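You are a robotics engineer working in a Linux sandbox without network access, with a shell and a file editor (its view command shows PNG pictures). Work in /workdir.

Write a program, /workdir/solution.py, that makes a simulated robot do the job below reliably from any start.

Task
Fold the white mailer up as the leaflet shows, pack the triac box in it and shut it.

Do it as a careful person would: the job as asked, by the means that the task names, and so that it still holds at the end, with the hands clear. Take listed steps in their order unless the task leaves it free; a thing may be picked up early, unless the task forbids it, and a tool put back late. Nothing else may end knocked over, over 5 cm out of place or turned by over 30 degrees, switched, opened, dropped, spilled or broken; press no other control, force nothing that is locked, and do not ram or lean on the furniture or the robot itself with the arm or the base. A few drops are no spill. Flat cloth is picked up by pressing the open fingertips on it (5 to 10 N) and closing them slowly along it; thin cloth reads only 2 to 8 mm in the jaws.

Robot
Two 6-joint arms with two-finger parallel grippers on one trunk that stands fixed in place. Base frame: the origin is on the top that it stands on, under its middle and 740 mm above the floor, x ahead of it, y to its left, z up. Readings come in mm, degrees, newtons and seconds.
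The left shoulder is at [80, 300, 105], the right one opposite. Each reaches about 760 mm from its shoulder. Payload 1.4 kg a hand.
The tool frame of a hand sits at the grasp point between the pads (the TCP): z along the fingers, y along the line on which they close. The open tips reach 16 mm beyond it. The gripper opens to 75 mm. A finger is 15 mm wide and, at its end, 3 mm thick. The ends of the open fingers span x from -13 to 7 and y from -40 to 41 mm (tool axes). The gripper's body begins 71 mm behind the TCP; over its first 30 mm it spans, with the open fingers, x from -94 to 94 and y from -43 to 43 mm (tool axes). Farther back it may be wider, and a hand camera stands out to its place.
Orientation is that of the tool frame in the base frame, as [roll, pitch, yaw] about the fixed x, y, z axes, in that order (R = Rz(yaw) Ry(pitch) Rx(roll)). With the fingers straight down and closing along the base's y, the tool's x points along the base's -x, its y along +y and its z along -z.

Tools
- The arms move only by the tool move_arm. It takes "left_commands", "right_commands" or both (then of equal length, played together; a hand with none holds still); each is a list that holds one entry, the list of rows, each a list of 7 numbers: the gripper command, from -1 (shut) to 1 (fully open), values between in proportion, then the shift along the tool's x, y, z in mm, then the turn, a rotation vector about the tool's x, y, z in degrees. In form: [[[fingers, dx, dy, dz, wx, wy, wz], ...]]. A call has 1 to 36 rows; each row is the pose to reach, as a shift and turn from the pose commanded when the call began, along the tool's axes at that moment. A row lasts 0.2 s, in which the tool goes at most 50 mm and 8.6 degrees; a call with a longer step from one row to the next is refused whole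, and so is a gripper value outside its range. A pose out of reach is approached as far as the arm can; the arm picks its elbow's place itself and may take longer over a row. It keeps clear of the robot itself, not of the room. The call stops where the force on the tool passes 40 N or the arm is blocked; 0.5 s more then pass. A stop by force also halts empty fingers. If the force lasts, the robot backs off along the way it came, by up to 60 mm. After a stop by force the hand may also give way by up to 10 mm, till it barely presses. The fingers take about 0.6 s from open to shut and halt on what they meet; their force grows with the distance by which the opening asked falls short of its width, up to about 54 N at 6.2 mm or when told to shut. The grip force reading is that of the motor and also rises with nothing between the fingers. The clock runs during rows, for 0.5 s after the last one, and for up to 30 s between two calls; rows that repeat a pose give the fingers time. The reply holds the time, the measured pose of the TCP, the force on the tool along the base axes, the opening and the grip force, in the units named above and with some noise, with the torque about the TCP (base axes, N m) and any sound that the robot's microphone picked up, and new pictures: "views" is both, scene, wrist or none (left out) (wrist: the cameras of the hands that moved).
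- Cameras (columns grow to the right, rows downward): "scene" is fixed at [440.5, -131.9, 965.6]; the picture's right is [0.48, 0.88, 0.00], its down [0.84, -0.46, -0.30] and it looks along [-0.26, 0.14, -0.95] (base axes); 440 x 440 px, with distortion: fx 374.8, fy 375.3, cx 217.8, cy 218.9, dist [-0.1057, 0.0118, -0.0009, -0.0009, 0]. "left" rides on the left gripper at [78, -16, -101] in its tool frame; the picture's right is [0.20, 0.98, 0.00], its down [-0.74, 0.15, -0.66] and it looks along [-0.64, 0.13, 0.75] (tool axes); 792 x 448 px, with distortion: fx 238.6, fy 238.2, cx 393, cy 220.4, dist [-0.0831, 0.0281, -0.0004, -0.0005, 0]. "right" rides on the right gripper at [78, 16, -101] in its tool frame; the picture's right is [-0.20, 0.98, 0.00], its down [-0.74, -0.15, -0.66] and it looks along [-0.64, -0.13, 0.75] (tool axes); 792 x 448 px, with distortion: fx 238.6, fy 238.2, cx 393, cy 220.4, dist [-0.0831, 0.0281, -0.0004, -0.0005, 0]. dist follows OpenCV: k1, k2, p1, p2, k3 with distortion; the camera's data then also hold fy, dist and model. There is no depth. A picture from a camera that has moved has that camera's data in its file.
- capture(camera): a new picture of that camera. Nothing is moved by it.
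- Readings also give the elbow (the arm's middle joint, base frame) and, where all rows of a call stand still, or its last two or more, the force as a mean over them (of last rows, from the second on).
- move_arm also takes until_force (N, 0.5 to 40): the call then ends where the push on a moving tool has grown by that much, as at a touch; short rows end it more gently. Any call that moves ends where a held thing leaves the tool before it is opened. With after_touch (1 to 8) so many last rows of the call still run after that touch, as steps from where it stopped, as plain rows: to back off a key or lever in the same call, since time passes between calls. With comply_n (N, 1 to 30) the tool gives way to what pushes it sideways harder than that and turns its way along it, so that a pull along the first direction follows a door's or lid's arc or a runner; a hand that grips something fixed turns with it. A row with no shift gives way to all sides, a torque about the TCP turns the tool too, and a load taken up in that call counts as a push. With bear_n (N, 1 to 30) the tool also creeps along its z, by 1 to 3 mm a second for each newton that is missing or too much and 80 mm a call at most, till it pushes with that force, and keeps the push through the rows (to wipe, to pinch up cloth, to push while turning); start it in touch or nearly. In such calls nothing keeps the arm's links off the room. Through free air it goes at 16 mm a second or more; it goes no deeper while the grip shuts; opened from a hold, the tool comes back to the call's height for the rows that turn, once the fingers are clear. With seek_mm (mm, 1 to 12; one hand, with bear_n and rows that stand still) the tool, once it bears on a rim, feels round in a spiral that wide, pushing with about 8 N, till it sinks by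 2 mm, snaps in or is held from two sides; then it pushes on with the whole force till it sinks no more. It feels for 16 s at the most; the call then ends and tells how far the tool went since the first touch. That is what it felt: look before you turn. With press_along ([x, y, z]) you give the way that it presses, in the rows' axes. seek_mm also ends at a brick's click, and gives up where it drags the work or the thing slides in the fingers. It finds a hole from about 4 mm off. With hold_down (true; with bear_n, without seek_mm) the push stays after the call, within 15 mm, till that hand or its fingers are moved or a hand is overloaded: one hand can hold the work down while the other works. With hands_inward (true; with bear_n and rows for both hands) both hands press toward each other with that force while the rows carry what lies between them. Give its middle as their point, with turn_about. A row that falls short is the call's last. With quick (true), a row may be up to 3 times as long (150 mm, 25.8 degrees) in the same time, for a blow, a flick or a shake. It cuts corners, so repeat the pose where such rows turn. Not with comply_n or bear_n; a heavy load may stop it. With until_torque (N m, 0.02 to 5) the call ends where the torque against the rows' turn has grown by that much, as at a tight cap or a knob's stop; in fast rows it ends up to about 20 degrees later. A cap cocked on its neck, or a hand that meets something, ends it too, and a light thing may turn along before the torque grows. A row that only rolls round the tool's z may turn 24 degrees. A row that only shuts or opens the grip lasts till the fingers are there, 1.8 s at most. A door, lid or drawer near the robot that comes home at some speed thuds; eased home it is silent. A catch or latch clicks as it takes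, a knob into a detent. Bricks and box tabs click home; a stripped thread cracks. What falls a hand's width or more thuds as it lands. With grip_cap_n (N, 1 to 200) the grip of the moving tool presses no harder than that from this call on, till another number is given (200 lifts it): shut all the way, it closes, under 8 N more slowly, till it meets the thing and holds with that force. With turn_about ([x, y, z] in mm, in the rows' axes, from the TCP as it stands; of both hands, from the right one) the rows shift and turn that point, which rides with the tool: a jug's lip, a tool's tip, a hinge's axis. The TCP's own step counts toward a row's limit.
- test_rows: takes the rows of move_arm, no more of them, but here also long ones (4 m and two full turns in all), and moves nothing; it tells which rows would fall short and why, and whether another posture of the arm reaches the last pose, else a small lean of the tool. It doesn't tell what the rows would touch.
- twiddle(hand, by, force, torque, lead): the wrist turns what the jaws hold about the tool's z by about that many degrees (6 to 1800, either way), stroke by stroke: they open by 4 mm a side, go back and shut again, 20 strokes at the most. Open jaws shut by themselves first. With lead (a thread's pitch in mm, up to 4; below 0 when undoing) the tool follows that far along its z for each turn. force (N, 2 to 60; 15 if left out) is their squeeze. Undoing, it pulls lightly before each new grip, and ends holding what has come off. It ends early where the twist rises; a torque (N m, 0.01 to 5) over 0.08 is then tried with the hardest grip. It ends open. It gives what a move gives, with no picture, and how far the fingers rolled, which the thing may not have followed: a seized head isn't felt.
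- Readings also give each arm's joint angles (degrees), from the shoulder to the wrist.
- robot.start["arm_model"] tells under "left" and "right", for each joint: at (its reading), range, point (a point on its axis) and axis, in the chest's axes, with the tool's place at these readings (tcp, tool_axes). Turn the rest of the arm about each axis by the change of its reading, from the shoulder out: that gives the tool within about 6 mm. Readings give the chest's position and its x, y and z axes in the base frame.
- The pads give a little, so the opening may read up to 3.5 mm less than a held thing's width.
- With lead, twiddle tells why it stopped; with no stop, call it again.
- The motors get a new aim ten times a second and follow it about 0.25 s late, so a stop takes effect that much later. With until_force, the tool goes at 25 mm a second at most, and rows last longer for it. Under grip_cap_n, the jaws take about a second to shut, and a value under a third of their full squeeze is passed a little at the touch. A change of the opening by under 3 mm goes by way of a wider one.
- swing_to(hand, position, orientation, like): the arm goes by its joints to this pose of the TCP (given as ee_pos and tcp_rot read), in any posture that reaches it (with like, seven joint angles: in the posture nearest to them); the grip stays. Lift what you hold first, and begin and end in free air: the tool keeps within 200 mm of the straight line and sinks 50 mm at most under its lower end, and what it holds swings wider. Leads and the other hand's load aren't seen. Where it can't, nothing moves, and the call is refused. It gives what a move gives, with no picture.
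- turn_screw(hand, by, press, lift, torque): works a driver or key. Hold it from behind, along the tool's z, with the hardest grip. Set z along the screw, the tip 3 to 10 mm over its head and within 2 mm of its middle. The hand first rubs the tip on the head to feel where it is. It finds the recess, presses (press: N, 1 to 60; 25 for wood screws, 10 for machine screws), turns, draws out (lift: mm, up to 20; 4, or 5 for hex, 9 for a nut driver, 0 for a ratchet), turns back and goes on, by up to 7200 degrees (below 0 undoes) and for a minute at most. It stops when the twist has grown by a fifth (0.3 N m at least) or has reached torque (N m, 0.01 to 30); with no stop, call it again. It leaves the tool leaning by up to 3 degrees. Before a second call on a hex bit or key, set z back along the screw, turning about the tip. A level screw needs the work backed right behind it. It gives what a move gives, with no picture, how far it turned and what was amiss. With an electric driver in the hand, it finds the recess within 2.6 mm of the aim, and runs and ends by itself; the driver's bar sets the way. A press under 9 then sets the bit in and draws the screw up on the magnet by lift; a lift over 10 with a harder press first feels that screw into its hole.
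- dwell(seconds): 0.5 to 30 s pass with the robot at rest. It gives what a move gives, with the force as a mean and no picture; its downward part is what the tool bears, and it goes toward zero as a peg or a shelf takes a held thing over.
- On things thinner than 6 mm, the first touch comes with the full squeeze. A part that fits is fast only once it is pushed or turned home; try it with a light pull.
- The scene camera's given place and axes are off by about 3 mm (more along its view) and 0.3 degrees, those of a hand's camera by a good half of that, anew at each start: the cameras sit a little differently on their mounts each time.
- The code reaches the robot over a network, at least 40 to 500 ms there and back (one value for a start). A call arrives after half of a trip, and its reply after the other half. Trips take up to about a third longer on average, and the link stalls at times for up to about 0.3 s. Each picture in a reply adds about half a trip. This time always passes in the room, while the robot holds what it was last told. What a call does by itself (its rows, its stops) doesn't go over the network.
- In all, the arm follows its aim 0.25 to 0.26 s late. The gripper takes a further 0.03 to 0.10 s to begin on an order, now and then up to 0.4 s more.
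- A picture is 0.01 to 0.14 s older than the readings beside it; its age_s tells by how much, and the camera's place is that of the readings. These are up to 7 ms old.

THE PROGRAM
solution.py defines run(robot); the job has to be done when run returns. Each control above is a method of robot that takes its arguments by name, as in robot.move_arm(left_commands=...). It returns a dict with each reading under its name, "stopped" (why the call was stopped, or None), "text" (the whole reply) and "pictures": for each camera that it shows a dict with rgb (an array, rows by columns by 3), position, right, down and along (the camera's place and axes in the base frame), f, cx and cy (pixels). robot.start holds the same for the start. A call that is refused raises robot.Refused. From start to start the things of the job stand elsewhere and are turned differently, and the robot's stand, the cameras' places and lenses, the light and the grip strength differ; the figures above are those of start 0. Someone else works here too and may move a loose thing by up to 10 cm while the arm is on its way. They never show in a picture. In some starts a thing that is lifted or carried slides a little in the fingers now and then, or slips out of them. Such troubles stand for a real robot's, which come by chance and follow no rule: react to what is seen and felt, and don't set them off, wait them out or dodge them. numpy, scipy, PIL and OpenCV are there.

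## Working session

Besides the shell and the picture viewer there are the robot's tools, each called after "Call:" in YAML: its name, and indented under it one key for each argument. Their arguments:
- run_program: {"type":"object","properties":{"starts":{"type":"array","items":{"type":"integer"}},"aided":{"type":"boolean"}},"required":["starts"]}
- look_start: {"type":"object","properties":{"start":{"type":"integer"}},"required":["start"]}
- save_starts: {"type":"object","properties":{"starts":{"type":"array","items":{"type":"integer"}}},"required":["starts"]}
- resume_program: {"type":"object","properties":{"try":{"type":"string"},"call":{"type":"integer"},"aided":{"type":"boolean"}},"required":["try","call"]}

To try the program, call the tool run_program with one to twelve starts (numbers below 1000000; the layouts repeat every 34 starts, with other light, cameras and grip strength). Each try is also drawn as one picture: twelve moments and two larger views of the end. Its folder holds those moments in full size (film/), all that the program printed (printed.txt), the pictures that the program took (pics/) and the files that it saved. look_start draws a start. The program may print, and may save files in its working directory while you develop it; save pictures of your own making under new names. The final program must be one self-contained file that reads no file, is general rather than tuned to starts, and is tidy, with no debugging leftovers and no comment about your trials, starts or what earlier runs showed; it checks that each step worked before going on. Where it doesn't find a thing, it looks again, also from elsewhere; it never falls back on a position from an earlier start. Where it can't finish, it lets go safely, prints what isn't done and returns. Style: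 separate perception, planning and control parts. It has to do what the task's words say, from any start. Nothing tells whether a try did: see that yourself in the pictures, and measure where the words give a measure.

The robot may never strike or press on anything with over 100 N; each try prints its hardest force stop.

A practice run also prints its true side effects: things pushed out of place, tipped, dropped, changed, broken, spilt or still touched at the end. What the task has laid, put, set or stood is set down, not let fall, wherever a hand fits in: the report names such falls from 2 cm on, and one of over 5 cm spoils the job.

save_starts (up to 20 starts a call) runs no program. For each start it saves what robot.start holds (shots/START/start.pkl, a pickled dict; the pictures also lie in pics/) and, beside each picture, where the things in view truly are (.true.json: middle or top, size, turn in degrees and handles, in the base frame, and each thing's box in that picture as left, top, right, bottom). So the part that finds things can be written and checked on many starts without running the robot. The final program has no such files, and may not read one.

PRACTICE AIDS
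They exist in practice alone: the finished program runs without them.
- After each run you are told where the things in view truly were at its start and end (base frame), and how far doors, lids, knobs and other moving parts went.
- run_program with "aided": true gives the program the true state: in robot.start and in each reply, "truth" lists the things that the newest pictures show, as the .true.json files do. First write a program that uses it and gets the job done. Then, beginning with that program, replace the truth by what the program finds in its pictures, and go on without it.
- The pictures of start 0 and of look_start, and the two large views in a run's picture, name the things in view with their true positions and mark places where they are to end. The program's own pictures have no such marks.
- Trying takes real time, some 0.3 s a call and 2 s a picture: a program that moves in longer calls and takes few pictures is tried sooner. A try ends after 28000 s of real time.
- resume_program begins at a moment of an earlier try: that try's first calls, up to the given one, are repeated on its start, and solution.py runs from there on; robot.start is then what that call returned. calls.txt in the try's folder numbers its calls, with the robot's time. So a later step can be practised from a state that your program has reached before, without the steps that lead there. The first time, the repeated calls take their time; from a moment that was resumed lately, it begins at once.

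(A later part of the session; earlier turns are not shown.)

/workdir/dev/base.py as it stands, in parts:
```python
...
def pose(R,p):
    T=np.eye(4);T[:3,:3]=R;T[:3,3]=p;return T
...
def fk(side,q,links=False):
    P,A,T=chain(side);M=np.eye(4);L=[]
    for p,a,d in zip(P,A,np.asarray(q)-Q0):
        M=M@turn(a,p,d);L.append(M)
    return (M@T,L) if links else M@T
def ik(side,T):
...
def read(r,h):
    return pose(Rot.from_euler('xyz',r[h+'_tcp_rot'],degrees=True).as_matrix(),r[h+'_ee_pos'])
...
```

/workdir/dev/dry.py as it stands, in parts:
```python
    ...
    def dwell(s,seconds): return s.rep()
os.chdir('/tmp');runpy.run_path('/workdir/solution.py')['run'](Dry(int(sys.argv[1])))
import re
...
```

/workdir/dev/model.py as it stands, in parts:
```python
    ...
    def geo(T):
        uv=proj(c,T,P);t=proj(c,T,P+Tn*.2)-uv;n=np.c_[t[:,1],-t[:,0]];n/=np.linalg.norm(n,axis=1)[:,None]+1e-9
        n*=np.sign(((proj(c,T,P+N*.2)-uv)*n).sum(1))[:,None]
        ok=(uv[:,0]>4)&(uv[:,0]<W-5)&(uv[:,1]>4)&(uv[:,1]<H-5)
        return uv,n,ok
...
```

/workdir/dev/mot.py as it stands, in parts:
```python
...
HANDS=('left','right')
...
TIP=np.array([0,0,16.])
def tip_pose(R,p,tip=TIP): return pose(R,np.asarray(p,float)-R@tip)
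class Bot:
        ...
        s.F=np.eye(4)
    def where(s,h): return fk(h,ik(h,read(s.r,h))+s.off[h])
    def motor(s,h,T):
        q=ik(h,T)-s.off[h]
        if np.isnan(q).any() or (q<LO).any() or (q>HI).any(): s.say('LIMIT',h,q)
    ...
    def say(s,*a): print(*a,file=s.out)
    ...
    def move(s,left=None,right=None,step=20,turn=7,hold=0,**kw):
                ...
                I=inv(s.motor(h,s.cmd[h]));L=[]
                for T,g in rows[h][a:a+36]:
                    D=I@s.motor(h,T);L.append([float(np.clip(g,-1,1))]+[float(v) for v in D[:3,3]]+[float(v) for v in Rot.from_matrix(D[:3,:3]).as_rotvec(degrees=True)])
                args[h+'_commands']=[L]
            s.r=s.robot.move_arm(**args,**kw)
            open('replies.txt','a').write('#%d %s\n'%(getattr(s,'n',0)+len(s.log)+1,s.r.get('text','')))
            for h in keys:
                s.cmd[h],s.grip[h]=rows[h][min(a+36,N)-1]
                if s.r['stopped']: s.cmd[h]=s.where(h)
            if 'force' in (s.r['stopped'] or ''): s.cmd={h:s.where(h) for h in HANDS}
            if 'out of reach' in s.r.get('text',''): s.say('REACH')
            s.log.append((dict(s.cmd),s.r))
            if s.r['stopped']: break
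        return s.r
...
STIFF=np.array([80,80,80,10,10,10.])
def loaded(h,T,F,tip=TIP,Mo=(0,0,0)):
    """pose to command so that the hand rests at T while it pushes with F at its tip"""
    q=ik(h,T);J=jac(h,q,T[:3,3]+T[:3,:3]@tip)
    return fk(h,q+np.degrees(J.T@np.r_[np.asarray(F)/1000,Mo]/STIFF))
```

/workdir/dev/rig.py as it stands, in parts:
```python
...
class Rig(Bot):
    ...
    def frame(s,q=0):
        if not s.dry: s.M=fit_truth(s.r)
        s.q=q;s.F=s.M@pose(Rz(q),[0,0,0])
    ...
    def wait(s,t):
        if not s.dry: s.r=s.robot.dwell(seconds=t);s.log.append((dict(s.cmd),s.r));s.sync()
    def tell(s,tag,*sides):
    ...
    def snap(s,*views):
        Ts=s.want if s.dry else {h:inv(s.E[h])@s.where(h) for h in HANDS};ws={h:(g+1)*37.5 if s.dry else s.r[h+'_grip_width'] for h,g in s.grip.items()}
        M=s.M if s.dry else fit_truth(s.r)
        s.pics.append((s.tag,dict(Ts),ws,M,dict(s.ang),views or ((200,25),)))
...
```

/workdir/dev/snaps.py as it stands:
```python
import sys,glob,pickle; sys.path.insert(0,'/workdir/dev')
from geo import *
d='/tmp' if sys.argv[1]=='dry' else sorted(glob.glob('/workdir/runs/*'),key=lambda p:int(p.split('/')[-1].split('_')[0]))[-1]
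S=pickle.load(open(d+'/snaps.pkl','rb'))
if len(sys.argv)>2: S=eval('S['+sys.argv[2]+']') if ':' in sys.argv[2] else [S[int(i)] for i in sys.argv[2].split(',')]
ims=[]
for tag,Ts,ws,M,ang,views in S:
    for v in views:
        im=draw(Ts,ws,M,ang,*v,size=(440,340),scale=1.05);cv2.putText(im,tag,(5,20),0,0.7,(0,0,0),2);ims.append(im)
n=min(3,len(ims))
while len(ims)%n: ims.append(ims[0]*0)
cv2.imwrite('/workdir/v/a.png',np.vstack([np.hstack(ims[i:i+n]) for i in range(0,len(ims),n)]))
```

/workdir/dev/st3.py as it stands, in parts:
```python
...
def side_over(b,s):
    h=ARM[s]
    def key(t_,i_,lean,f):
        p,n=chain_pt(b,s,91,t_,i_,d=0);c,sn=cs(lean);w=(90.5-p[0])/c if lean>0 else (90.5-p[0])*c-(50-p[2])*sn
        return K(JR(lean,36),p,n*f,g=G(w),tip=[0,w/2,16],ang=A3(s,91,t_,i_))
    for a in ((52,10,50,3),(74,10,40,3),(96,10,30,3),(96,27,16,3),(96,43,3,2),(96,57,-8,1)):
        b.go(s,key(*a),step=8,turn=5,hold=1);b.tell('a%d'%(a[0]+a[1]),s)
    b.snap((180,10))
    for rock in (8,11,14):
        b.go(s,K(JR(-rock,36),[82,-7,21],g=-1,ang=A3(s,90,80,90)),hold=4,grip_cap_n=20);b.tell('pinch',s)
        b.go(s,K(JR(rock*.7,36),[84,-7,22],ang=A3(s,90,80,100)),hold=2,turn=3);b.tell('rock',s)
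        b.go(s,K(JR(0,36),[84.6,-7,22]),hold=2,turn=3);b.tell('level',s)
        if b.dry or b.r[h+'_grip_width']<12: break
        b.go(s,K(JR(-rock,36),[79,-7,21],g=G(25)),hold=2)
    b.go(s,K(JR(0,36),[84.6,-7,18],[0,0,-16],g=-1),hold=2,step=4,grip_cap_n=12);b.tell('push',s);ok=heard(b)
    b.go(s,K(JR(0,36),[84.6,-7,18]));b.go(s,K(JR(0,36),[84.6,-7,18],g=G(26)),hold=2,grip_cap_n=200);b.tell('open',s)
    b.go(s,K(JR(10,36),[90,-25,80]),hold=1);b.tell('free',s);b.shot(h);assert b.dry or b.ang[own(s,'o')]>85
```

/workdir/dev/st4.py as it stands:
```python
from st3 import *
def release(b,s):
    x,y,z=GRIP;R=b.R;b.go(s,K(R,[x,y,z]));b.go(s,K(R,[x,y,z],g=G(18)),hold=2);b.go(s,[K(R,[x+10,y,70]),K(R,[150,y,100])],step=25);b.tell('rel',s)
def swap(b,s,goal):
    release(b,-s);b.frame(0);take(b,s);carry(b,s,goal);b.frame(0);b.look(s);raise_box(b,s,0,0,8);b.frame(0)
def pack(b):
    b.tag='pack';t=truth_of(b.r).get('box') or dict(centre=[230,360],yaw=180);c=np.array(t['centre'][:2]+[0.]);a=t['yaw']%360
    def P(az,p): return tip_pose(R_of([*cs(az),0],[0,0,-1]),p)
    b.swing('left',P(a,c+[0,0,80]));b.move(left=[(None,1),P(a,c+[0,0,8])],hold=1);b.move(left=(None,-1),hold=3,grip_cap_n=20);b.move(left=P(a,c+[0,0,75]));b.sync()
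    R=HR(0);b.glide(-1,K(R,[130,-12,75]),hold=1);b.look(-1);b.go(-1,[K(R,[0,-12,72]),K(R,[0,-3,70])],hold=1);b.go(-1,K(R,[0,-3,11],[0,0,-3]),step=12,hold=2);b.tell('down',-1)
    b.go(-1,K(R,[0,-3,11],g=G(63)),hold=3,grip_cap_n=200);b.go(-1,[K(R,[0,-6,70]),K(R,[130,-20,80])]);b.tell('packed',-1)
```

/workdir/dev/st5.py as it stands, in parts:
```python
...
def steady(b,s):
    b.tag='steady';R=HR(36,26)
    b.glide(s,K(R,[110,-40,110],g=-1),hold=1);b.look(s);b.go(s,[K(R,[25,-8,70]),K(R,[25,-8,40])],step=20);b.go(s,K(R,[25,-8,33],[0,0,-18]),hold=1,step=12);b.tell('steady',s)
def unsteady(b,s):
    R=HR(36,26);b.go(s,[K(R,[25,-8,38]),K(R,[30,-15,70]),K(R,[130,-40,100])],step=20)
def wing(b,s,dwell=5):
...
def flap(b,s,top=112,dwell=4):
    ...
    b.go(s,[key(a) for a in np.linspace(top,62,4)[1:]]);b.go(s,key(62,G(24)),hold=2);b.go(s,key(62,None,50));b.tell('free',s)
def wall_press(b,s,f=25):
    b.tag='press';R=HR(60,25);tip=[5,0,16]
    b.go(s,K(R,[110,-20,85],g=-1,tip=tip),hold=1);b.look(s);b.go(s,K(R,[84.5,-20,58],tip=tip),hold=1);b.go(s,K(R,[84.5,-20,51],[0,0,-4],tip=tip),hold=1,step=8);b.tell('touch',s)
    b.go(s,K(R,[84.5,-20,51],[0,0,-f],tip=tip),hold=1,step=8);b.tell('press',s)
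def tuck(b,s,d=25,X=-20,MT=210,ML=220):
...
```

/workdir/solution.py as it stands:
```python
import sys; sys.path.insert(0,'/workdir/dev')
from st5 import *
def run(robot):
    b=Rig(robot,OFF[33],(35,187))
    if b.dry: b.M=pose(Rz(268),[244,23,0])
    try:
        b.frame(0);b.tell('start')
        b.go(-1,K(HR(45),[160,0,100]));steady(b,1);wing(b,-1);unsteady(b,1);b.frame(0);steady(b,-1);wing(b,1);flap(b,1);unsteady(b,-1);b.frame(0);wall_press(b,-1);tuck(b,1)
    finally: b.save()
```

```bash
cd /workdir; ./o
```

```text
03:39:25
start #187 M0,0,0°t0| F90 rfe89 lbe89 rbe89 lo89 ro90 lt82 rt81 li97 ri98  
look right 135 311 [1.7 1.7 1.8]
steady#192 r[35 -17 26] e[10 -9 -7] F[2 -3 21] w0 M0,0,0°t0| B86  
look left 39 119 [0. 0. 0.]
w25 #196 l[103 36 86] e[-1 -3 0] F[0 4 0] w49 M0,0,0°t0| B92 L6 lw27  
w55 #197 l[94 24 85] e[-1 -3 -1] F[3 1 0] w49 M0,0,0°t0| lw57  
w85 #198 l[80 23 88] e[-2 -3 0] F[3 1 -1] w49 M0,0,0°t0| L0 lw88  
w115 #199 l[67 31 89] e[0 1 1] F[3 -1 -1] w49 M0,0,0°t0| L-4 lw120  
w145 #200 l[61 45 90] e[2 5 1] F[1 -1 1] w26 M0,0,0°t0| B83 lw137  
pinch #201 l[56 51 88] e[3 -1 0] F[3 -2 -1] w5 M0,0,0°t0| L6 lw172  
dwell #202 l[56 51 88] e[3 -1 0] F[3 -1 1] w5 M0,0,0°t0|  
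free #204 l[140 27 99] e[-2 -1 0] F[-2 -1 0] w50 M0,0,0°t0| L-1 lw96  
look left 151 305 [ 1.2 -0.7  0.8]
steady#209 l[37 -20 27] e[12 -12 -6] F[5 -5 25] w0 M0,0,0°t0|  
look right 39 162 [ 0.9 -1.2  4. ]
w25 #213 r[104 37 83] e[1 -4 -4] F[0 3 -2] w49 M0,0,0°t0| B92 L6 rw24  
w55 #214 r[95 25 84] e[0 -3 -3] F[3 1 -1] w49 M0,0,0°t0| rw56  
w85 #215 r[82 27 87] e[0 -4 -3] F[2 0 -1] w49 M0,0,0°t0| L-2 rw88  
w115 #216 r[67 39 88] e[0 2 -2] F[2 -1 -2] w50 M0,0,0°t0| B88 L-4 rw126  
w145 #217 r[60 50 89] e[2 3 0] F[2 -1 1] w25 M0,0,0°t0| B83 rw144  
pinch #218 r[56 54 86] e[3 -4 -1] F[3 -3 0] w5 M0,0,0°t0| L4 rw172  
dwell #219 r[55 53 86] e[2 -5 -1] F[3 0 1] w5 M0,0,0°t0|  
free #221 r[141 34 97] e[-1 -1 -3] F[0 -1 0] w50 M0,0,0°t0| L-2 rw101  
look right 63 172 [ 5.1 -7.8  0.6]
grip #226 r[47 76 174] e[2 0 2] F[1 -1 3] w2 M0,0,0°t0|  
roll #227 r[44 75 147] e[-1 -3 7] F[8 -9 7] w2 M-2,6,4°t0| L-15 T106  
free #231 r[80 44 187] e[-2 2 2] F[-1 1 -2] w23 M-2,7,4°t0| L-6 T61  
look left 73 254 [ 2.8 -1.3 -1.5]
touch #236 l[85 -20 54] e[0 0 3] F[0 -1 4] w0 M0,0,0°t0|  
REACH
press #237 l[97 -24 49] e[12 -4 -2] F[0 2 14] w0 M-3,0,0°t12| lt86 li93  
touch #239 r[-29 54 187] e[-9 26 25] F[2 -1 -1] w0 M-22,1,1°t40| lt92 li87 stopped in row 6 (left hand): the force on the tool passed its limit a 
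L14T67#240 r[-8 0 132] e[12 1 -18] F[0 1 1] w0 M-20,-1,0°t38|  
      [-7.1 -0.4 10.9]
L22T78#241 r[-7 -7 120] e[20 8 -28] F[0 1 0] w0 M-19,-2,0°t36|  
      [-14.9  -4.9  21.1]
L30T89#242 r[-9 -22 112] e[26 7 -32] F[-2 1 0] w0 M-17,-2,0°t34|  
      [-21.5  -6.   27.4]
L38T99#243 r[-12 -26 109] e[29 10 -27] F[-2 -1 2] w0 M-16,-3,-1°t32|  
      [-26.2  -8.6  27.1]
L46T107#244 r[-19 -31 103] e[28 13 -19] F[1 -1 1] w0 M-15,-3,0°t27|  
      [-27.1 -11.2  22.5]
L54T112#245 r[-21 -32 93] e[27 17 -12] F[0 0 1] w0 M-15,-2,1°t23|  
      [-26.8 -14.9  16. ]
L62T113#246 r[-21 -36 81] e[26 21 -4] F[0 1 0] w0 M-16,-2,1°t17|  
      [-26.3 -18.4   9. ]
L68T113#247 r[-19 -39 65] e[27 22 -4] F[-1 0 1] w0 M-19,-4,0°t9|  
      [-26.6 -20.8   5.8]
L73T112#248 r[-20 -43 55] e[27 22 -2] F[-1 0 0] w0 M-22,-7,-2°t3|  
      [-26.9 -21.8   3.5]
off #249 r[-20 -62 54] e[0 -1 3] F[-1 1 0] w0 M-24,-10,-5°t0| B84  
wait #250 r[-20 -62 54] e[0 -1 3] F[0 1 0] w0 M-24,-10,-5°t0|  
left hand out of reach, approached as far as the arm can: row 13 (row 13: the arm would meet the robot's body; short by 9.0 mm and 2.0 degrees)
```

```bash
cd /workdir; cat dev/calib2.py | cut -c1-220; cat > /tmp/s.py <<'E'
import sys; sys.path.insert(0,'/workdir/dev')
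from st5 import *
M=pose(Rz(-92),[244,23,0])
for s in (1,-1):
    h=ARM[s];m=np.diag([s,1,1.]);f=np.diag([1,s,1.]);T=M@tip_pose(m@HR(36,26)@f,m@[25,-8,33]);q=ik(h,T);J=jac(h,q,geo.tf(T,TIP))[:3]
    for F in ([0,0,-18],[-3,4,-21]):
      Fw=M[:3,:3]@m@F
      print(h,F,[(m@M[:3,:3].T@(J[:,i]*(J[:,i]@Fw)/1000/STIFF[i])).round() for i in range(6)],m@M[:3,:3].T@(J@(J.T@Fw/1000/STIFF)))
E
python /tmp/s.py
```

```text
import sys; sys.path.insert(0,'/workdir/dev')
from mot import *
from model import *
from scipy.optimize import least_squares
np.set_printoptions(precision=2)
out=pickle.load(open('/workdir/dev/calib1.pkl','rb'))
MASS=[(1,1.47,[80,0,240]),(2,0.98,[200,0,420]),(3,0.47,[385,0,440]),(4,0.40,[410,0,429]),(5,0.7,[480,0,425])]
def grav(h,q):
    P,A,_=chain(h);T,L=fk(h,q,True);tau=np.zeros(6);s=1 if h=='left' else -1
    for k,m,c in MASS:
        c=L[k][:3,:3]@(np.array(c)+[0,300*s,0])+L[k][:3,3]
        for i in range(k+1):
            a=L[i][:3,:3]@A[i];p=L[i][:3,:3]@P[i]+L[i][:3,3];tau[i]+=a@np.cross(c-p,[0,0,-9.81*m])/1000
    return tau
if __name__=='__main__':
 for d,(M,L) in out.items():
  for hand in HANDS:
    D=[]
    for h,r,c,T,ok,res in L:
        if h!=hand or ok.sum()<105: continue
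        T,ok,res,uv=fit_flat(c,T,False)
        q=ik(h,read(r,h));D.append((q,inv(read(r,h))@campose(c),M@T,grav(h,q)))
    pickle.dump(D,open(f'/workdir/dev/cal_{d}_{hand}.pkl','wb'))
    for mode in ('off','off+sag','off+sag+bl'):
        def f(x):
            R=[]
            for q,C,T,g in D:
                dq=x[:6].copy()
                if 'sag' in mode: dq+=x[12:18]*g
                if 'bl' in mode: dq+=x[18:24]*np.tanh(g/0.05)
                Tp=fk(hand,q+dq)@nudge(C,x[6:12])
                a=Tp@inv(C);b=T@inv(C)
                R.append(np.r_[a[:3,3]-b[:3,3],3*Rot.from_matrix(a[:3,:3]@b[:3,:3].T).as_rotvec(degrees=True)])
            return np.r_[np.ravel(R),x[:6]*.05,x[6:9]*.3,x[9:12]*2,x[12:]*.1]
        s=least_squares(f,np.zeros(24),loss='soft_l1');R=f(s.x)[:len(D)*6].reshape(-1,6)
        print(d,hand,mode,len(D),'rms',np.sqrt((R**2).mean(0))/[1,1,1,3,3,3]);print('    ',s.x[:6],s.x[6:12],s.x[12:18] if 'sag' in mode else '',s.x[18:] if 'bl' in mode else '')
right [0, 0, -18] [array([0., 0., 0.]), array([  5.,  -2., -23.]), array([ 26., -10., -30.]), array([ 51., -19., -37.]), array([-6., -9., -2.]), array([ 0., -1., -1.])] [ 75.8 -41.7 -93.5]
right [-3, 4, -21] [array([1., 3., 0.]), array([  5.,  -2., -26.]), array([ 24.,  -9., -29.]), array([ 42., -16., -31.]), array([-3., -6., -1.]), array([ 0., -1., -0.])] [ 70.  -31.1 -87.2]
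left [0, 0, -18] [array([0., 0., 0.]), array([  4.,  -2., -18.]), array([ 23., -15., -32.]), array([ 48., -31., -42.]), array([-4., -5., -1.]), array([ 0., -1., -1.])] [ 71.6 -53.9 -93.6]
left [-3, 4, -21] [array([1., 1., 0.]), array([  4.,  -3., -20.]), array([ 22., -14., -31.]), array([ 39., -25., -34.]), array([-2., -2., -0.]), array([ 0., -1., -0.])] [ 64.6 -43.1 -85.3]
```

```bash
cd /workdir; timeout 500 python dev/calib2.py 2>&1 | grep -A1 'off+sag' | cut -c1-330
```

```text
008_start33 left off+sag 17 rms [0.79 0.55 0.83 0.24 0.16 0.16]
     [0.19 0.38 0.68 0.82 2.06 0.37] [ 0.94 -1.28  1.14  0.07  0.14  0.05] [ 0.   -0.04 -0.18  0.7   0.54 -2.74] 
008_start33 left off+sag+bl 17 rms [0.79 0.52 0.84 0.24 0.15 0.16]
     [0.2  0.28 0.49 0.79 2.06 0.37] [ 0.99 -1.26  1.13  0.09  0.14  0.05] [-0.   -0.04 -0.16  0.28  0.58 -0.04] [-0.    0.07  0.12  0.13  0.01 -0.47]
--
008_start33 right off+sag 15 rms [1.44 1.51 0.83 0.62 0.36 0.24]
     [-2.18  1.16  2.19  1.96 -1.54 -1.58] [ 1.14 -2.89  2.5  -0.26 -0.11 -0.18] [-0.   -0.09 -0.49  1.5  -0.64 -7.02] 
008_start33 right off+sag+bl 15 rms [1.2  1.5  0.8  0.66 0.36 0.2 ]
     [-2.23  1.03  1.67  1.93 -1.47 -1.63] [ 1.13 -2.66  2.42 -0.28 -0.12 -0.18] [ 0.   -0.11 -0.47  1.36  0.9  -0.09] [ 0.    0.26  0.41  0.04 -0.46 -1.16]
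--
008_start0 left off+sag 19 rms [1.28 1.55 1.19 0.49 0.19 0.21]
     [-1.9   3.08 -3.71  3.54  0.08 -6.  ] [-2.67 -2.44  2.75  0.23  0.15  0.31] [ 0.   -0.09  0.26  1.03  0.58 -2.11] 
008_start0 left off+sag+bl 19 rms [1.19 1.55 1.17 0.47 0.22 0.21]
     [-1.91  2.41 -2.77  3.46  0.03 -6.  ] [-2.54 -2.43  2.68  0.27  0.18  0.34] [-0.   -0.08  0.23  0.18  1.15 -0.08] [-0.    0.6  -0.69  0.26 -0.13 -0.39]
--
008_start0 right off+sag 18 rms [3.56 2.37 1.26 0.8  0.84 0.22]
     [ 2.94 -3.11  3.39 -3.69  0.51  5.07] [0.11 5.59 3.65 0.44 0.33 0.3 ] [-0.    0.26 -0.29  1.04  1.07 -6.87] 
008_start0 right off+sag+bl 18 rms [3.57 2.23 1.16 0.85 0.82 0.22]
     [ 2.94 -3.18  2.78 -3.71  0.53  5.09] [0.15 5.55 3.44 0.47 0.34 0.3 ] [-0.    0.26 -0.3   0.82 -0.25 -0.09] [ 0.    0.05  0.69  0.15  0.31 -1.17]
```

```bash
cd /workdir; python - <<'E'
s=open('dev/mot.py').read()
s=s.replace("return fk(h,q+np.degrees(J.T@np.r_[np.asarray(F)/1000,Mo]/STIFF))","return fk(h,q+J.T@np.r_[np.asarray(F)/1000,Mo]*(np.degrees(1/STIFF)+FLEX))")
s=s.replace("def loaded(","FLEX=np.array([.06,.06,.06,1,1,1.])\ndef loaded(")
s=s.replace("    def where(s,h): return fk(h,ik(h,read(s.r,h))+s.off[h])","""    def where(s,h):
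        q=ik(h,read(s.r,h))+s.off[h]
        return fk(h,q-np.radians(np.nan_to_num(ik(h,s.cmd[h])-q))*STIFF*FLEX if hasattr(s,'cmd') else q)""")
s=s.replace("if s.r['stopped']: s.cmd[h]=s.where(h)","if s.r['stopped']: s.cmd[h]=fk(h,ik(h,read(s.r,h))+s.off[h])").replace("s.cmd={h:s.where(h) for h in HANDS}\n","s.cmd={h:fk(h,ik(h,read(s.r,h))+s.off[h]) for h in HANDS}\n")
open('dev/mot.py','w').write(s)
s=open('dev/st5.py').read()
s=s.replace("def wall_press(b,s,f=25)","def wall_press(b,s,f=22)").replace("R=HR(60,25);tip=[5,0,16]","R=JR(38,5);tip=[0,-2.3,16]").replace("[0,0,-4],tip","[-1,0,-4],tip").replace("[0,0,-f],tip","[-.2*f,0,-f],tip").replace("-20,","-14,").replace("X=-20","X=-35").replace("[0,0,-18]","[0,0,-16]")
open('dev/st5.py','w').write(s)
s=open('solution.py').read()
s=s.replace("(35,187)","(37,232)").replace("b.go(-1,K(HR(45),[160,0,100]));steady(b,1);wing(b,-1);unsteady(b,1);b.frame(0);steady(b,-1);wing(b,1);flap(b,1);unsteady(b,-1);b.frame(0);","")
open('solution.py','w').write(s)
E
grep -n "14," dev/st5.py | cut -c1-200; python dev/dry.py 33; sed -n 228,236p runs/037_start33/calls.txt | cut -c1-100
```

```text
31:    b.go(s,K(R,[110,-14,85],g=-1,tip=tip),hold=1);b.look(s);b.go(s,K(R,[84.5,-14,58],tip=tip),hold=1);b.go(s,K(R,[84.5,-14,51],[-1,0,-4],tip=tip),hold=1,step=8);b.tell('touch',s)
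32:    b.go(s,K(R,[84.5,-14,51],[-.2*f,0,-f],tip=tip),hold=1,step=8);b.tell('press',s)
33:def tuck(b,s,d=25,X=-14,MT=210,ML=220):
40:    for L,T,mt in ((14,T0+7,130),(22,78,200),(30,89,MT),(38,99,MT),(46,107,MT),(54,112,MT),(62,113,MT),(68,113,MT),(73,112,MT)):
L68T113 [-14 -44  51] r.fing[T+7]
L73T112 [-14 -61  51] r-post 18 cmd:r-post 18
228 556.9 s dwell
229 559.2 s move_arm
230 560.8 s move_arm
231 562.2 s move_arm
232 566.1 s move_arm
233 567.9 s move_arm
234 568.2 s capture
235 570.2 s move_arm
236 572.2 s move_arm
```

```bash
cd /workdir; sed -i 's/X=-14,MT/X=-35,MT/' dev/st5.py; python dev/dry.py 33
```

```text
L68T113 [-35 -44  51] r.fing[F+8 T+7]
L73T112 [-35 -49  51] r-post 16 cmd:r-post 16
```

Call:
resume_program:
  try: "037_start33"
  call: 232
  aided: true

```text
start 33: the program ran to its end; ended at 601 s after 18 calls; force stops 0; side effects: mailer left roll is still touched; picture: runs/038_start33/film.png
truly, at the start (base frame, mm): white mailer middle [252.0, -7.0, 2.0], turned 89.0 degrees; triac box middle [228.0, 252.0, 14.0], turned -118.0 degrees; white mailer inside top [248.0, -7.0, 3.0], turned 89.0 degrees; white mailer right inner wall middle [256.0, 159.0, 2.0], turned to 0.0 degrees (shut 90.0, open 0.0); white mailer left inner wall middle [248.0, -174.0, 2.0], turned to 0.0 degrees (shut 90.0, open 0.0); white mailer left front ear middle [324.0, -116.0, 2.0], turned to -0.0 degrees (shut 90.0, open 0.0); white mailer right front ear middle [329.0, 98.0, 2.0], turned to -0.0 degrees (shut 90.0, open 0.0); white mailer left wall top middle [249.0, -147.0, 2.0], turned to -0.0 degrees (shut 90.0, open 0.0); white mailer right wall top middle [256.0, 132.0, 2.0], turned to 0.0 degrees (shut 90.0, open 0.0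); white mailer left outer wall middle [249.0, -120.0, 2.0], turned to -0.0 degrees (shut 90.0, open 0.0); white mailer right outer wall middle [255.0, 105.0, 2.0], turned to -0.0 degrees (shut 90.0, open 0.0); white mailer left back ear middle [175.0, -112.0, 2.0], turned to 0.0 degrees (shut 90.0, open 0.0); white mailer right back ear middle [181.0, 102.0, 2.0], turned to 0.0 degrees (shut 90.0, open 0.0); white mailer front wall middle [327.0, -9.0, 2.0], turned to 0.0 degrees (shut 90.0, open 0.0); white mailer right lid wing middle [104.0, 91.0, 2.0], turned to 0.0 degrees (shut 90.0, open 0.0); white mailer left lid wing middle [99.0, -98.0, 2.0], turned to 0.0 degrees (shut 90.0, open 0.0)
truly, at the end (base frame, mm): white mailer middle [255.0, 33.0, 2.0], turned -88.0 degrees; triac box middle [249.0, 25.0, 17.0], turned 92.0 degrees; white mailer inside top [259.0, 33.0, 3.0], turned -88.0 degrees; white mailer left wall top middle [252.0, 117.0, 49.0], turned to 94.1 degrees (shut 90.0, open 0.0); white mailer left outer wall middle [252.0, 121.0, 26.0], turned to 90.5 degrees (shut 90.0, open 0.0); white mailer left inner wall middle [252.0, 114.0, 26.0], turned to 85.2 degrees (shut 90.0, open 0.0); white mailer front wall middle [203.0, 31.0, 25.0], turned to 89.0 degrees (shut 90.0, open 0.0); white mailer left lid wing middle [286.0, 108.0, 101.0], turned to 99.4 degrees (shut 90.0, open 0.0); white mailer lid middle [306.0, 35.0, 100.0], turned to -1.6 degrees (shut 90.0, open 0.0); white mailer back wall middle [306.0, 35.0, 26.0], turned to 91.2 degrees (shut 90.0, open 0.0); white mailer right inner wall middle [258.0, -49.0, 27.0], turned to 97.9 degrees (shut 90.0, open 0.0); white mailer right wall top middle [258.0, -53.0, 50.0], turned to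 81.1 degrees (shut 90.0, open 0.0); white mailer tuck flap middle [288.0, 34.0, 159.0], turned to 60.7 degrees (shut 90.0, open 0.0); white mailer right outer wall middle [258.0, -56.0, 26.0], turned to 89.5 degrees (shut 90.0, open 0.0); white mailer right lid wing middle [292.0, -40.0, 101.0], turned to 101.2 degrees (shut 90.0, open 0.0); white mailer right back ear middle [287.0, -51.0, 24.0], turned to 89.4 degrees (shut 90.0, open 0.0)
truly, parts that move: white mailer right inner wall turns from 90 (shut) to 0 (open) degrees: 0 at the start, 0 to 98.2 on the way, 97.9 at the end; white mailer left inner wall turns from 90 (shut) to 0 (open) degrees: 0 at the start, 0 to 96.8 on the way, 85.2 at the end; white mailer left front ear turns from 90 (shut) to 0 (open) degrees: -0 at the start, -0 to -0 on the way, -0 at the end; white mailer right front ear turns from 90 (shut) to 0 (open) degrees: -0 at the start, -0 to 89.4 on the way, 89.4 at the end; white mailer left wall top turns from 90 (shut) to 0 (open) degrees: -0 at the start, -0 to 94.1 on the way, 94.1 at the end; white mailer right wall top turns from 90 (shut) to 0 (open) degrees: 0 at the start, 0 to 81.1 on the way, 81.1 at the end; white mailer left outer wall turns from 90 (shut) to 0 (open) degrees: -0 at the start, -0 to 90.6 on the way, 90.5 at the end; white mailer right outer wall turns from 90 (shut) to 0 (open) degrees: -0 at the start, -0 to 89.5 on the way, 89.5 at the end
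```

```bash
cd /workdir; ./o
```

```text
03:46:13
start #232 M0,0,0°t0| F90 L-6 T61 lbe90 rbe90 lo89 ro90 lt83 rt81 li96 ri98 lw99 rw101  
look left 191 342 [ 1.1  1.1 -2. ]
touch #236 l[87 -15 54] e[2 -1 3] F[3 1 7] w0 M0,0,0°t0| B83  
press #237 l[84 -16 53] e[-1 -2 2] F[1 1 22] w0 M0,0,0°t0| lt84 li95  
touch #239 r[-37 26 158] e[-2 -2 -3] F[-1 0 4] w0 M0,0,0°t0| B89 L6 T73 lt94 li85  
L14T67#240 r[-38 6 145] e[-3 7 -5] F[-2 1 4] w0 M0,0,0°t0| B92 L14 T89  
      [ 1.5 -4.   3. ]
L22T78#241 r[-6 -8 103] e[28 10 -37] F[0 1 0] w0 M0,0,0°t0| L-2 T61  
      [-15.9  -7.4  23.5]
L30T89#242 r[-17 -21 106] e[34 10 -41] F[-1 1 1] w0 M0,0,0°t0|  
      [-26.7  -9.1  33.8]
L38T99#243 r[-24 -28 102] e[38 12 -41] F[-1 0 1] w0 M0,0,0°t0|  
      [-33.3 -10.8  38. ]
L46T107#244 r[-33 -29 99] e[35 17 -33] F[0 1 0] w0 M0,0,0°t0|  
      [-34.2 -14.4  35.3]
L54T112#245 r[-36 -31 91] e[33 22 -26] F[0 1 1] w0 M0,0,0°t0|  
      [-33.7 -19.   29.9]
L62T113#246 r[-36 -34 82] e[32 26 -17] F[0 0 1] w0 M0,0,0°t0|  
      [-33.  -23.3  22. ]
L68T113#247 r[-37 -38 71] e[31 29 -10] F[-1 1 -1] w0 M0,0,0°t0|  
      [-31.7 -26.6  15.1]
L73T112#248 r[-37 -42 61] e[30 29 -6] F[-2 0 1] w0 M0,0,0°t0|  
      [-30.6 -28.2   9.4]
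off #249 r[-37 -60 53] e[-2 1 2] F[0 -1 -1] w0 M0,0,0°t0|  
wait #250 r[-37 -60 53] e[-2 1 2] F[-1 0 -1] w0 M0,0,0°t0|  
```

```bash
cd /workdir; python - <<'E'
s=open('dev/st5.py').read()
a=s.index('def tuck')
s=s[:a]+'''def tuck(b,s,d=26,X=-35,ML=190):
    b.tag='tuck';B0=b.ang['B'];L0=b.ang['L'];T0=b.ang['T'];tip=[5,0,16]
    def key(L,T,mt=0,ml=0,off=0,shift=(0,0,0),B=91.5):
        p,n=on(b,s,'T',dict(T=T,L=L,B=B),[X,199+d,-off]);t=np.cross(n,[1,0,0]);N=mt/d;f=(ml-N*(99.4*cs(T)[0]+d))/(99.4*cs(T)[1])
        return K(Rx(np.clip(L+T-100,-5,56))@HR(42),p+shift,N*n+f*t,g=-1,tip=tip,ang=dict(L=L,T=T,B=B) if mt else None)
    k=key(L0,T0,off=12,B=B0);b.go(s,[K(HR(45,30),[110,0,200],g=-1),K(k['R'],k['p']+[60,0,15],tip=tip),k],hold=1);b.go(s,key(L0+5,T0+5,45,110),hold=1,step=8);b.tell('touch',s)
    sh=np.zeros(3)
    for L,T in ((10,74),(18,82),(26,90),(34,98),(42,105),(50,110),(57,112),(63,113),(68,113),(73,112)):
        k=key(L,T,45+1.6*(T-T0),ML,shift=sh);b.go(s,k,hold=1,step=10);b.tell('L%dT%d'%(L,T),s)
        if not b.dry: sh+=.5*(k['p']-sh-at(b,s));b.say('     ',sh)
        if L in(42,73): b.snap((90*s+180,10))
    k=key(73,100,0,0,0);b.go(s,[k,K(k['R'],k['p']+[0,-12,0],tip=tip)],hold=1,step=10);b.tell('off',s);b.wait(2);b.tell('wait',s)
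'''
open('dev/st5.py','w').write(s)
E
```

```text
(no output)
```

Call:
resume_program:
  try: "037_start33"
  call: 232
  aided: true

```text
start 33: the program ran to its end; ended at 602 s after 19 calls; force stops 0; side effects: mailer left roll is still touched; picture: runs/039_start33/film.png
truly, at the start (base frame, mm): white mailer middle [252.0, -7.0, 2.0], turned 89.0 degrees; triac box middle [228.0, 252.0, 14.0], turned -118.0 degrees; white mailer inside top [248.0, -7.0, 3.0], turned 89.0 degrees; white mailer right inner wall middle [256.0, 159.0, 2.0], turned to 0.0 degrees (shut 90.0, open 0.0); white mailer left inner wall middle [248.0, -174.0, 2.0], turned to 0.0 degrees (shut 90.0, open 0.0); white mailer left front ear middle [324.0, -116.0, 2.0], turned to -0.0 degrees (shut 90.0, open 0.0); white mailer right front ear middle [329.0, 98.0, 2.0], turned to -0.0 degrees (shut 90.0, open 0.0); white mailer left wall top middle [249.0, -147.0, 2.0], turned to -0.0 degrees (shut 90.0, open 0.0); white mailer right wall top middle [256.0, 132.0, 2.0], turned to 0.0 degrees (shut 90.0, open 0.0); white mailer left outer wall middle [249.0, -120.0, 2.0], turned to -0.0 degrees (shut 90.0, open 0.0); white mailer right outer wall middle [255.0, 105.0, 2.0], turned to -0.0 degrees (shut 90.0, open 0.0); white mailer left back ear middle [175.0, -112.0, 2.0], turned to 0.0 degrees (shut 90.0, open 0.0); white mailer right back ear middle [181.0, 102.0, 2.0], turned to 0.0 degrees (shut 90.0, open 0.0); white mailer front wall middle [327.0, -9.0, 2.0], turned to 0.0 degrees (shut 90.0, open 0.0); white mailer right lid wing middle [104.0, 91.0, 2.0], turned to 0.0 degrees (shut 90.0, open 0.0); white mailer left lid wing middle [99.0,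 -98.0, 2.0], turned to 0.0 degrees (shut 90.0, open 0.0)
truly, at the end (base frame, mm): white mailer middle [255.0, 33.0, 2.0], turned -88.0 degrees; triac box middle [249.0, 25.0, 17.0], turned 92.0 degrees; white mailer inside top [259.0, 33.0, 3.0], turned -88.0 degrees; white mailer left wall top middle [252.0, 117.0, 49.0], turned to 94.1 degrees (shut 90.0, open 0.0); white mailer left outer wall middle [251.0, 121.0, 26.0], turned to 90.5 degrees (shut 90.0, open 0.0); white mailer left inner wall middle [252.0, 114.0, 26.0], turned to 85.0 degrees (shut 90.0, open 0.0); white mailer left lid wing middle [271.0, 108.0, 93.0], turned to 99.4 degrees (shut 90.0, open 0.0); white mailer front wall middle [203.0, 31.0, 25.0], turned to 88.4 degrees (shut 90.0, open 0.0); white mailer lid middle [290.0, 34.0, 97.0], turned to 16.0 degrees (shut 90.0, open 0.0); white mailer back wall middle [306.0, 35.0, 26.0], turned to 91.6 degrees (shut 90.0, open 0.0); white mailer tuck flap middle [255.0, 33.0, 149.0], turned to 60.8 degrees (shut 90.0, open 0.0); white mailer right inner wall middle [258.0, -49.0, 27.0], turned to 97.9 degrees (shut 90.0, open 0.0); white mailer right wall top middle [258.0, -52.0, 50.0], turned to 81.1 degrees (shut 90.0, open 0.0); white mailer right outer wall middle [258.0, -56.0, 26.0], turned to 89.5 degrees (shut 90.0, open 0.0); white mailer right lid wing middle [277.0, -40.0, 93.0], turned to 101.1 degrees (shut 90.0, open 0.0); white mailer right back ear middle [287.0, -51.0, 24.0], turned to 89.4 degrees (shut 90.0, open 0.0)
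truly, parts that move: white mailer right inner wall turns from 90 (shut) to 0 (open) degrees: 0 at the start, 0 to 98 on the way, 97.9 at the end; white mailer left inner wall turns from 90 (shut) to 0 (open) degrees: 0 at the start, 0 to 96.5 on the way, 85 at the end; white mailer left front ear turns from 90 (shut) to 0 (open) degrees: -0 at the start, -0 to 90.4 on the way, 90.4 at the end; white mailer right front ear turns from 90 (shut) to 0 (open) degrees: -0 at the start, -0 to -0 on the way, -0 at the end; white mailer left wall top turns from 90 (shut) to 0 (open) degrees: -0 at the start, -0 to 94.1 on the way, 94.1 at the end; white mailer right wall top turns from 90 (shut) to 0 (open) degrees: 0 at the start, 0 to 81.1 on the way, 81.1 at the end; white mailer left outer wall turns from 90 (shut) to 0 (open) degrees: -0 at the start, -0 to 90.5 on the way, 90.5 at the end; white mailer right outer wall turns from 90 (shut) to 0 (open) degrees: -0 at the start, -0 to 89.5 on the way, 89.5 at the end
```

```bash
cd /workdir; ./o
```

```text
03:48:27
start #232 M0,0,0°t0| F90 L-6 T61 lfe89 lbe90 rbe90 lo89 lt83 rt81 li96 ri98 lw99 rw101  
look left 200 344 [ 1.2  1.  -2.4]
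touch #236 l[86 -14 54] e[2 0 3] F[3 1 7] w0 M0,0,0°t0| B83  
press #237 l[83 -15 54] e[-1 -1 3] F[1 0 22] w0 M0,0,0°t0| lt86 li93  
touch #239 r[-37 27 158] e[-2 0 -3] F[0 0 2] w0 M0,0,0°t0| B91 L3 T75 lt94 li85  
L10T74#240 r[-38 5 150] e[-3 0 -1] F[-1 1 3] w0 M0,0,0°t0| L14 T77  
      [ 1.7 -0.2  0.5]
L18T82#241 r[-39 -5 143] e[-6 4 3] F[-1 1 4] w0 M0,0,0°t0| L20 T82  
      [ 3.7 -2.  -1.1]
L26T90#242 r[-40 -20 129] e[-8 2 3] F[0 -1 2] w0 M0,0,0°t0| L31 T87  
      [ 6.  -1.8 -2.2]
L34T98#243 r[-38 -31 116] e[-9 -2 4] F[-2 -1 3] w0 M0,0,0°t0| L40 T91  
      [ 7.5  0.1 -3.1]
L42T105#244 r[-7 -29 74] e[21 4 -23] F[0 1 0] w0 M0,0,0°t0| L16 T61  
      [-6.8 -1.8  9.9]
L50T110#245 r[-21 -31 74] e[21 8 -23] F[1 -1 1] w0 M0,0,0°t0|  
      [-14.   -4.7  16.4]
L57T112#246 r[-26 -34 70] e[23 11 -22] F[1 1 0] w0 M0,0,0°t0|  
      [-18.3  -8.   19.2]
L63T113#247 r[-31 -36 69] e[23 14 -17] F[1 0 0] w0 M0,0,0°t0|  
      [-20.4 -10.9  18. ]
L68T113#248 r[-36 -38 66] e[19 16 -10] F[0 0 2] w0 M0,0,0°t0|  
      [-19.8 -13.7  14.2]
L73T112#249 r[-36 -41 58] e[18 17 -7] F[0 0 0] w0 M0,0,0°t0|  
      [-19.1 -15.4  10.4]
off #250 r[-37 -59 54] e[-2 2 3] F[0 0 0] w0 M0,0,0°t0| ro90  
wait #251 r[-37 -59 53] e[-2 2 3] F[0 1 0] w0 M0,0,0°t0|  
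```

```bash
cd /workdir; ls runs/039_start33/film; grep -A8 -E '^#24[2-4] ' runs/039_start33/replies.txt | grep -E '^#|sound|heard'; grep -A16 -E '^#24[2-4] ' runs/039_start33/replies.txt | grep -E '^#|right_(force|mean|torq|joint)'; python - <<'E'
import cv2,glob,numpy as np
f=sorted(glob.glob('/workdir/runs/039_start33/film/*'))
ims=[cv2.resize(cv2.imread(x)[170:370,150:350],None,fx=2,fy=2,interpolation=cv2.INTER_CUBIC) for x in f[3:9]]
for i,x in zip(ims,f[3:9]): cv2.putText(i,x.split('/')[-1],(5,20),0,.7,(0,0,255),2)
cv2.imwrite('/workdir/v/a.png',np.vstack([np.hstack(ims[:3]),np.hstack(ims[3:])]))
E
```

```text
00_562s.png
01_562s.png
02_562s.png
03_593s.png
04_593s.png
05_593s.png
06_593s.png
07_593s.png
08_593s.png
09_602s.png
10_602s.png
11_602s.png
#242 clock: 587.7
#243 clock: 589.4
#244 clock: 591.0
#242 clock: 587.7
right_force: [-0.9, -0.4, 1.9]
right_torque: [0.09, 0.01, 0.05]
right_joint angles: [67.1, -3.5, 0.0, 113.2, 23.5, 83.9, -28.7]
#243 clock: 589.4
right_force: [-1.4, 2.1, 2.7]
right_torque: [0.1, 0.0, 0.06]
right_joint angles: [76.0, -8.2, 0.0, 126.2, 8.8, 99.8, -33.3]
#244 clock: 591.0
right_force: [0.6, 0.2, -0.5]
right_torque: [0.01, 0.02, -0.01]
right_joint angles: [82.4, -7.2, 0.0, 138.9, -4.3, 116.2, -40.4]
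```

View /workdir/v/a.png

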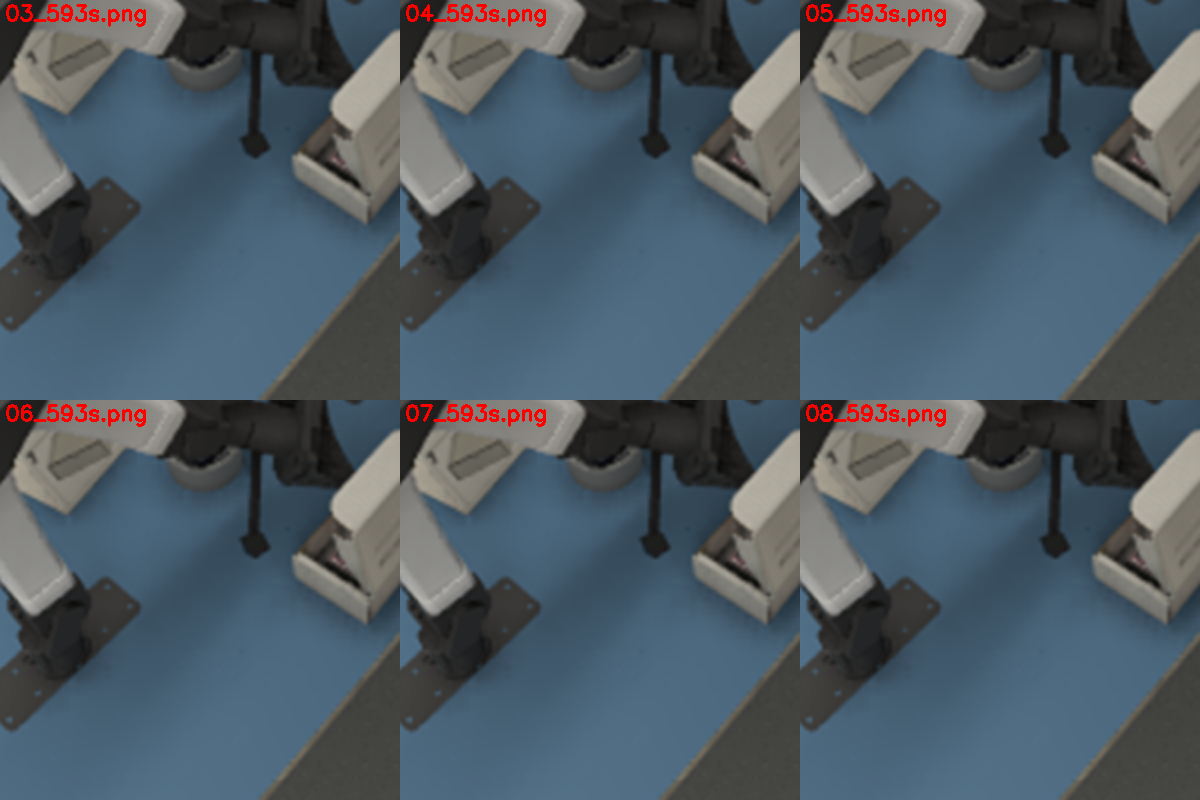

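```bash
cd /workdir; python - <<'E'
s=open('dev/st5.py').read()
a=s.index('def tuck')
s=s[:a]+'''def tuck(b,s,d=24,X=-25,ML=150,w=31):
    b.tag='tuck';B0=b.ang['B'];L0=b.ang['L'];T0=b.ang['T'];tip=[5,w/2,16]
    def key(L,T,mt=0,ml=0,off=0,shift=(0,0,0),B=91.5):
        p,n=on(b,s,'T',dict(T=T,L=L,B=B),[X,199+d,-off]);_,m=on(b,s,'L',dict(L=L,B=B),[0,0,0]);t=np.cross(n,[1,0,0]);N=mt/d;rest=ml-N*(99.4*cs(T)[0]+d)
        return K(Rx(max(L-33,-5))@HR(40),p+shift,N*n+(rest/85*m if rest>0 else rest/99*t),g=G(w),tip=tip,ang=dict(L=L,T=T,B=B) if mt else None)
    k=key(L0,T0,off=12,B=B0);b.go(s,[K(HR(45,30),[110,0,200],g=G(w)),K(k['R'],k['p']+[60,0,15],tip=tip),k],hold=1);b.go(s,key(L0+5,T0+5,40,100),hold=1,step=8);b.tell('touch',s)
    sh=np.zeros(3)
    for L,T in ((10,74),(18,82),(26,90),(34,98),(42,105),(50,110),(57,112),(63,113),(68,112),(73,110)):
        k=key(L,T,40+1.0*(T-T0),ML,shift=sh);b.go(s,k,hold=1,step=10);b.tell('L%dT%d'%(L,T),s)
        if not b.dry: sh+=.5*(k['p']-sh-at(b,s));b.say('     ',sh)
        if L in(26,50,73): b.snap((90*s+180,10))
    def lid(L,l,w,f): p,m=on(b,s,'L',dict(L=L,B=91.5),[X,99.6+78,0]);return K(Rx(l)@HR(40),p,f*m,g=G(w),tip=[5,-w/2,16],ang=dict(L=L,T=90+(90-L)*.7))
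    b.go(s,[lid(74,25,w,2.5),lid(76,8,w+4,2.5),lid(78,0,44,3)],hold=1,step=8,turn=5);b.tell('turn',s);b.snap((90*s+180,10))
    b.go(s,[lid(84,0,44,4),lid(88,0,44,7)],hold=1,step=8);b.tell('shut',s);b.go(s,lid(88,0,44,13),hold=1,step=8);b.tell('press',s);b.snap((90*s+180,10));b.wait(10)
    k=lid(88,0,44,0);b.go(s,[k,K(k['R'],k['p']+[0,0,30],tip=k['tip'])],hold=1,step=10);b.tell('off',s);b.wait(5);b.tell('wait',s)
'''
s=s.replace("def wall_press(b,s,f=22)","def wall_press(b,s,f=16)")
open('dev/st5.py','w').write(s)
E
python dev/dry.py 33; python dev/snaps.py dry
```

```text
(no output)
```

Call:
resume_program:
  try: "037_start33"
  call: 232
  aided: true

```text
start 33: the program ran to its end; ended at 625 s after 23 calls; force stops 0; side effects: mailer lid is still touched; mailer left roll is still touched; picture: runs/040_start33/film.png
truly, at the start (base frame, mm): white mailer middle [252.0, -7.0, 2.0], turned 89.0 degrees; triac box middle [228.0, 252.0, 14.0], turned -118.0 degrees; white mailer inside top [248.0, -7.0, 3.0], turned 89.0 degrees; white mailer right inner wall middle [256.0, 159.0, 2.0], turned to 0.0 degrees (shut 90.0, open 0.0); white mailer left inner wall middle [248.0, -174.0, 2.0], turned to 0.0 degrees (shut 90.0, open 0.0); white mailer left front ear middle [324.0, -116.0, 2.0], turned to -0.0 degrees (shut 90.0, open 0.0); white mailer right front ear middle [329.0, 98.0, 2.0], turned to -0.0 degrees (shut 90.0, open 0.0); white mailer left wall top middle [249.0, -147.0, 2.0], turned to -0.0 degrees (shut 90.0, open 0.0); white mailer right wall top middle [256.0, 132.0, 2.0], turned to 0.0 degrees (shut 90.0, open 0.0); white mailer left outer wall middle [249.0, -120.0, 2.0], turned to -0.0 degrees (shut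 90.0, open 0.0); white mailer right outer wall middle [255.0, 105.0, 2.0], turned to -0.0 degrees (shut 90.0, open 0.0); white mailer left back ear middle [175.0, -112.0, 2.0], turned to 0.0 degrees (shut 90.0, open 0.0); white mailer right back ear middle [181.0, 102.0, 2.0], turned to 0.0 degrees (shut 90.0, open 0.0); white mailer front wall middle [327.0, -9.0, 2.0], turned to 0.0 degrees (shut 90.0, open 0.0); white mailer right lid wing middle [104.0, 91.0, 2.0], turned to 0.0 degrees (shut 90.0, open 0.0); white mailer left lid wing middle [99.0, -98.0, 2.0], turned to 0.0 degrees (shut 90.0, open 0.0)
truly, at the end (base frame, mm): white mailer middle [255.0, 32.0, 2.0], turned -88.0 degrees; triac box middle [249.0, 24.0, 17.0], turned 92.0 degrees; white mailer inside top [259.0, 32.0, 3.0], turned -88.0 degrees; white mailer left wall top middle [252.0, 117.0, 49.0], turned to 94.1 degrees (shut 90.0, open 0.0); white mailer left lid wing middle [249.0, 106.0, 49.0], turned to 99.3 degrees (shut 90.0, open 0.0); white mailer tuck flap middle [193.0, 30.0, 69.0], turned to 48.2 degrees (shut 90.0, open 0.0); white mailer left outer wall middle [252.0, 120.0, 26.0], turned to 90.5 degrees (shut 90.0, open 0.0); white mailer lid middle [258.0, 32.0, 64.0], turned to 71.0 degrees (shut 90.0, open 0.0); white mailer front wall middle [204.0, 30.0, 25.0], turned to 91.6 degrees (shut 90.0, open 0.0); white mailer right lid wing middle [255.0, -41.0, 49.0], turned to 101.1 degrees (shut 90.0, open 0.0); white mailer back wall middle [306.0, 34.0, 26.0], turned to 91.6 degrees (shut 90.0, open 0.0); white mailer right wall top middle [259.0, -53.0, 50.0], turned to 81.1 degrees (shut 90.0, open 0.0); white mailer right inner wall middle [258.0, -49.0, 27.0], turned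 to 97.9 degrees (shut 90.0, open 0.0); white mailer right outer wall middle [259.0, -56.0, 26.0], turned to 89.5 degrees (shut 90.0, open 0.0); white mailer right back ear middle [287.0, -52.0, 24.0], turned to 89.4 degrees (shut 90.0, open 0.0); leaflet middle [-209.0, 15.0, 133.0], turned 101.0 degrees
truly, parts that move: white mailer right inner wall turns from 90 (shut) to 0 (open) degrees: 0 at the start, 0 to 98 on the way, 97.9 at the end; white mailer left inner wall turns from 90 (shut) to 0 (open) degrees: 0 at the start, 0 to 96.5 on the way, 85.3 at the end; white mailer left front ear turns from 90 (shut) to 0 (open) degrees: -0 at the start, -0 to 90.1 on the way, 90.1 at the end; white mailer right front ear turns from 90 (shut) to 0 (open) degrees: -0 at the start, -0 to -0 on the way, -0 at the end; white mailer left wall top turns from 90 (shut) to 0 (open) degrees: -0 at the start, -0 to 94.1 on the way, 94.1 at the end; white mailer right wall top turns from 90 (shut) to 0 (open) degrees: 0 at the start, 0 to 81.1 on the way, 81.1 at the end; white mailer left outer wall turns from 90 (shut) to 0 (open) degrees: -0 at the start, -0 to 90.6 on the way, 90.5 at the end; white mailer right outer wall turns from 90 (shut) to 0 (open) degrees: -0 at the start, -0 to 89.5 on the way, 89.5 at the end
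```

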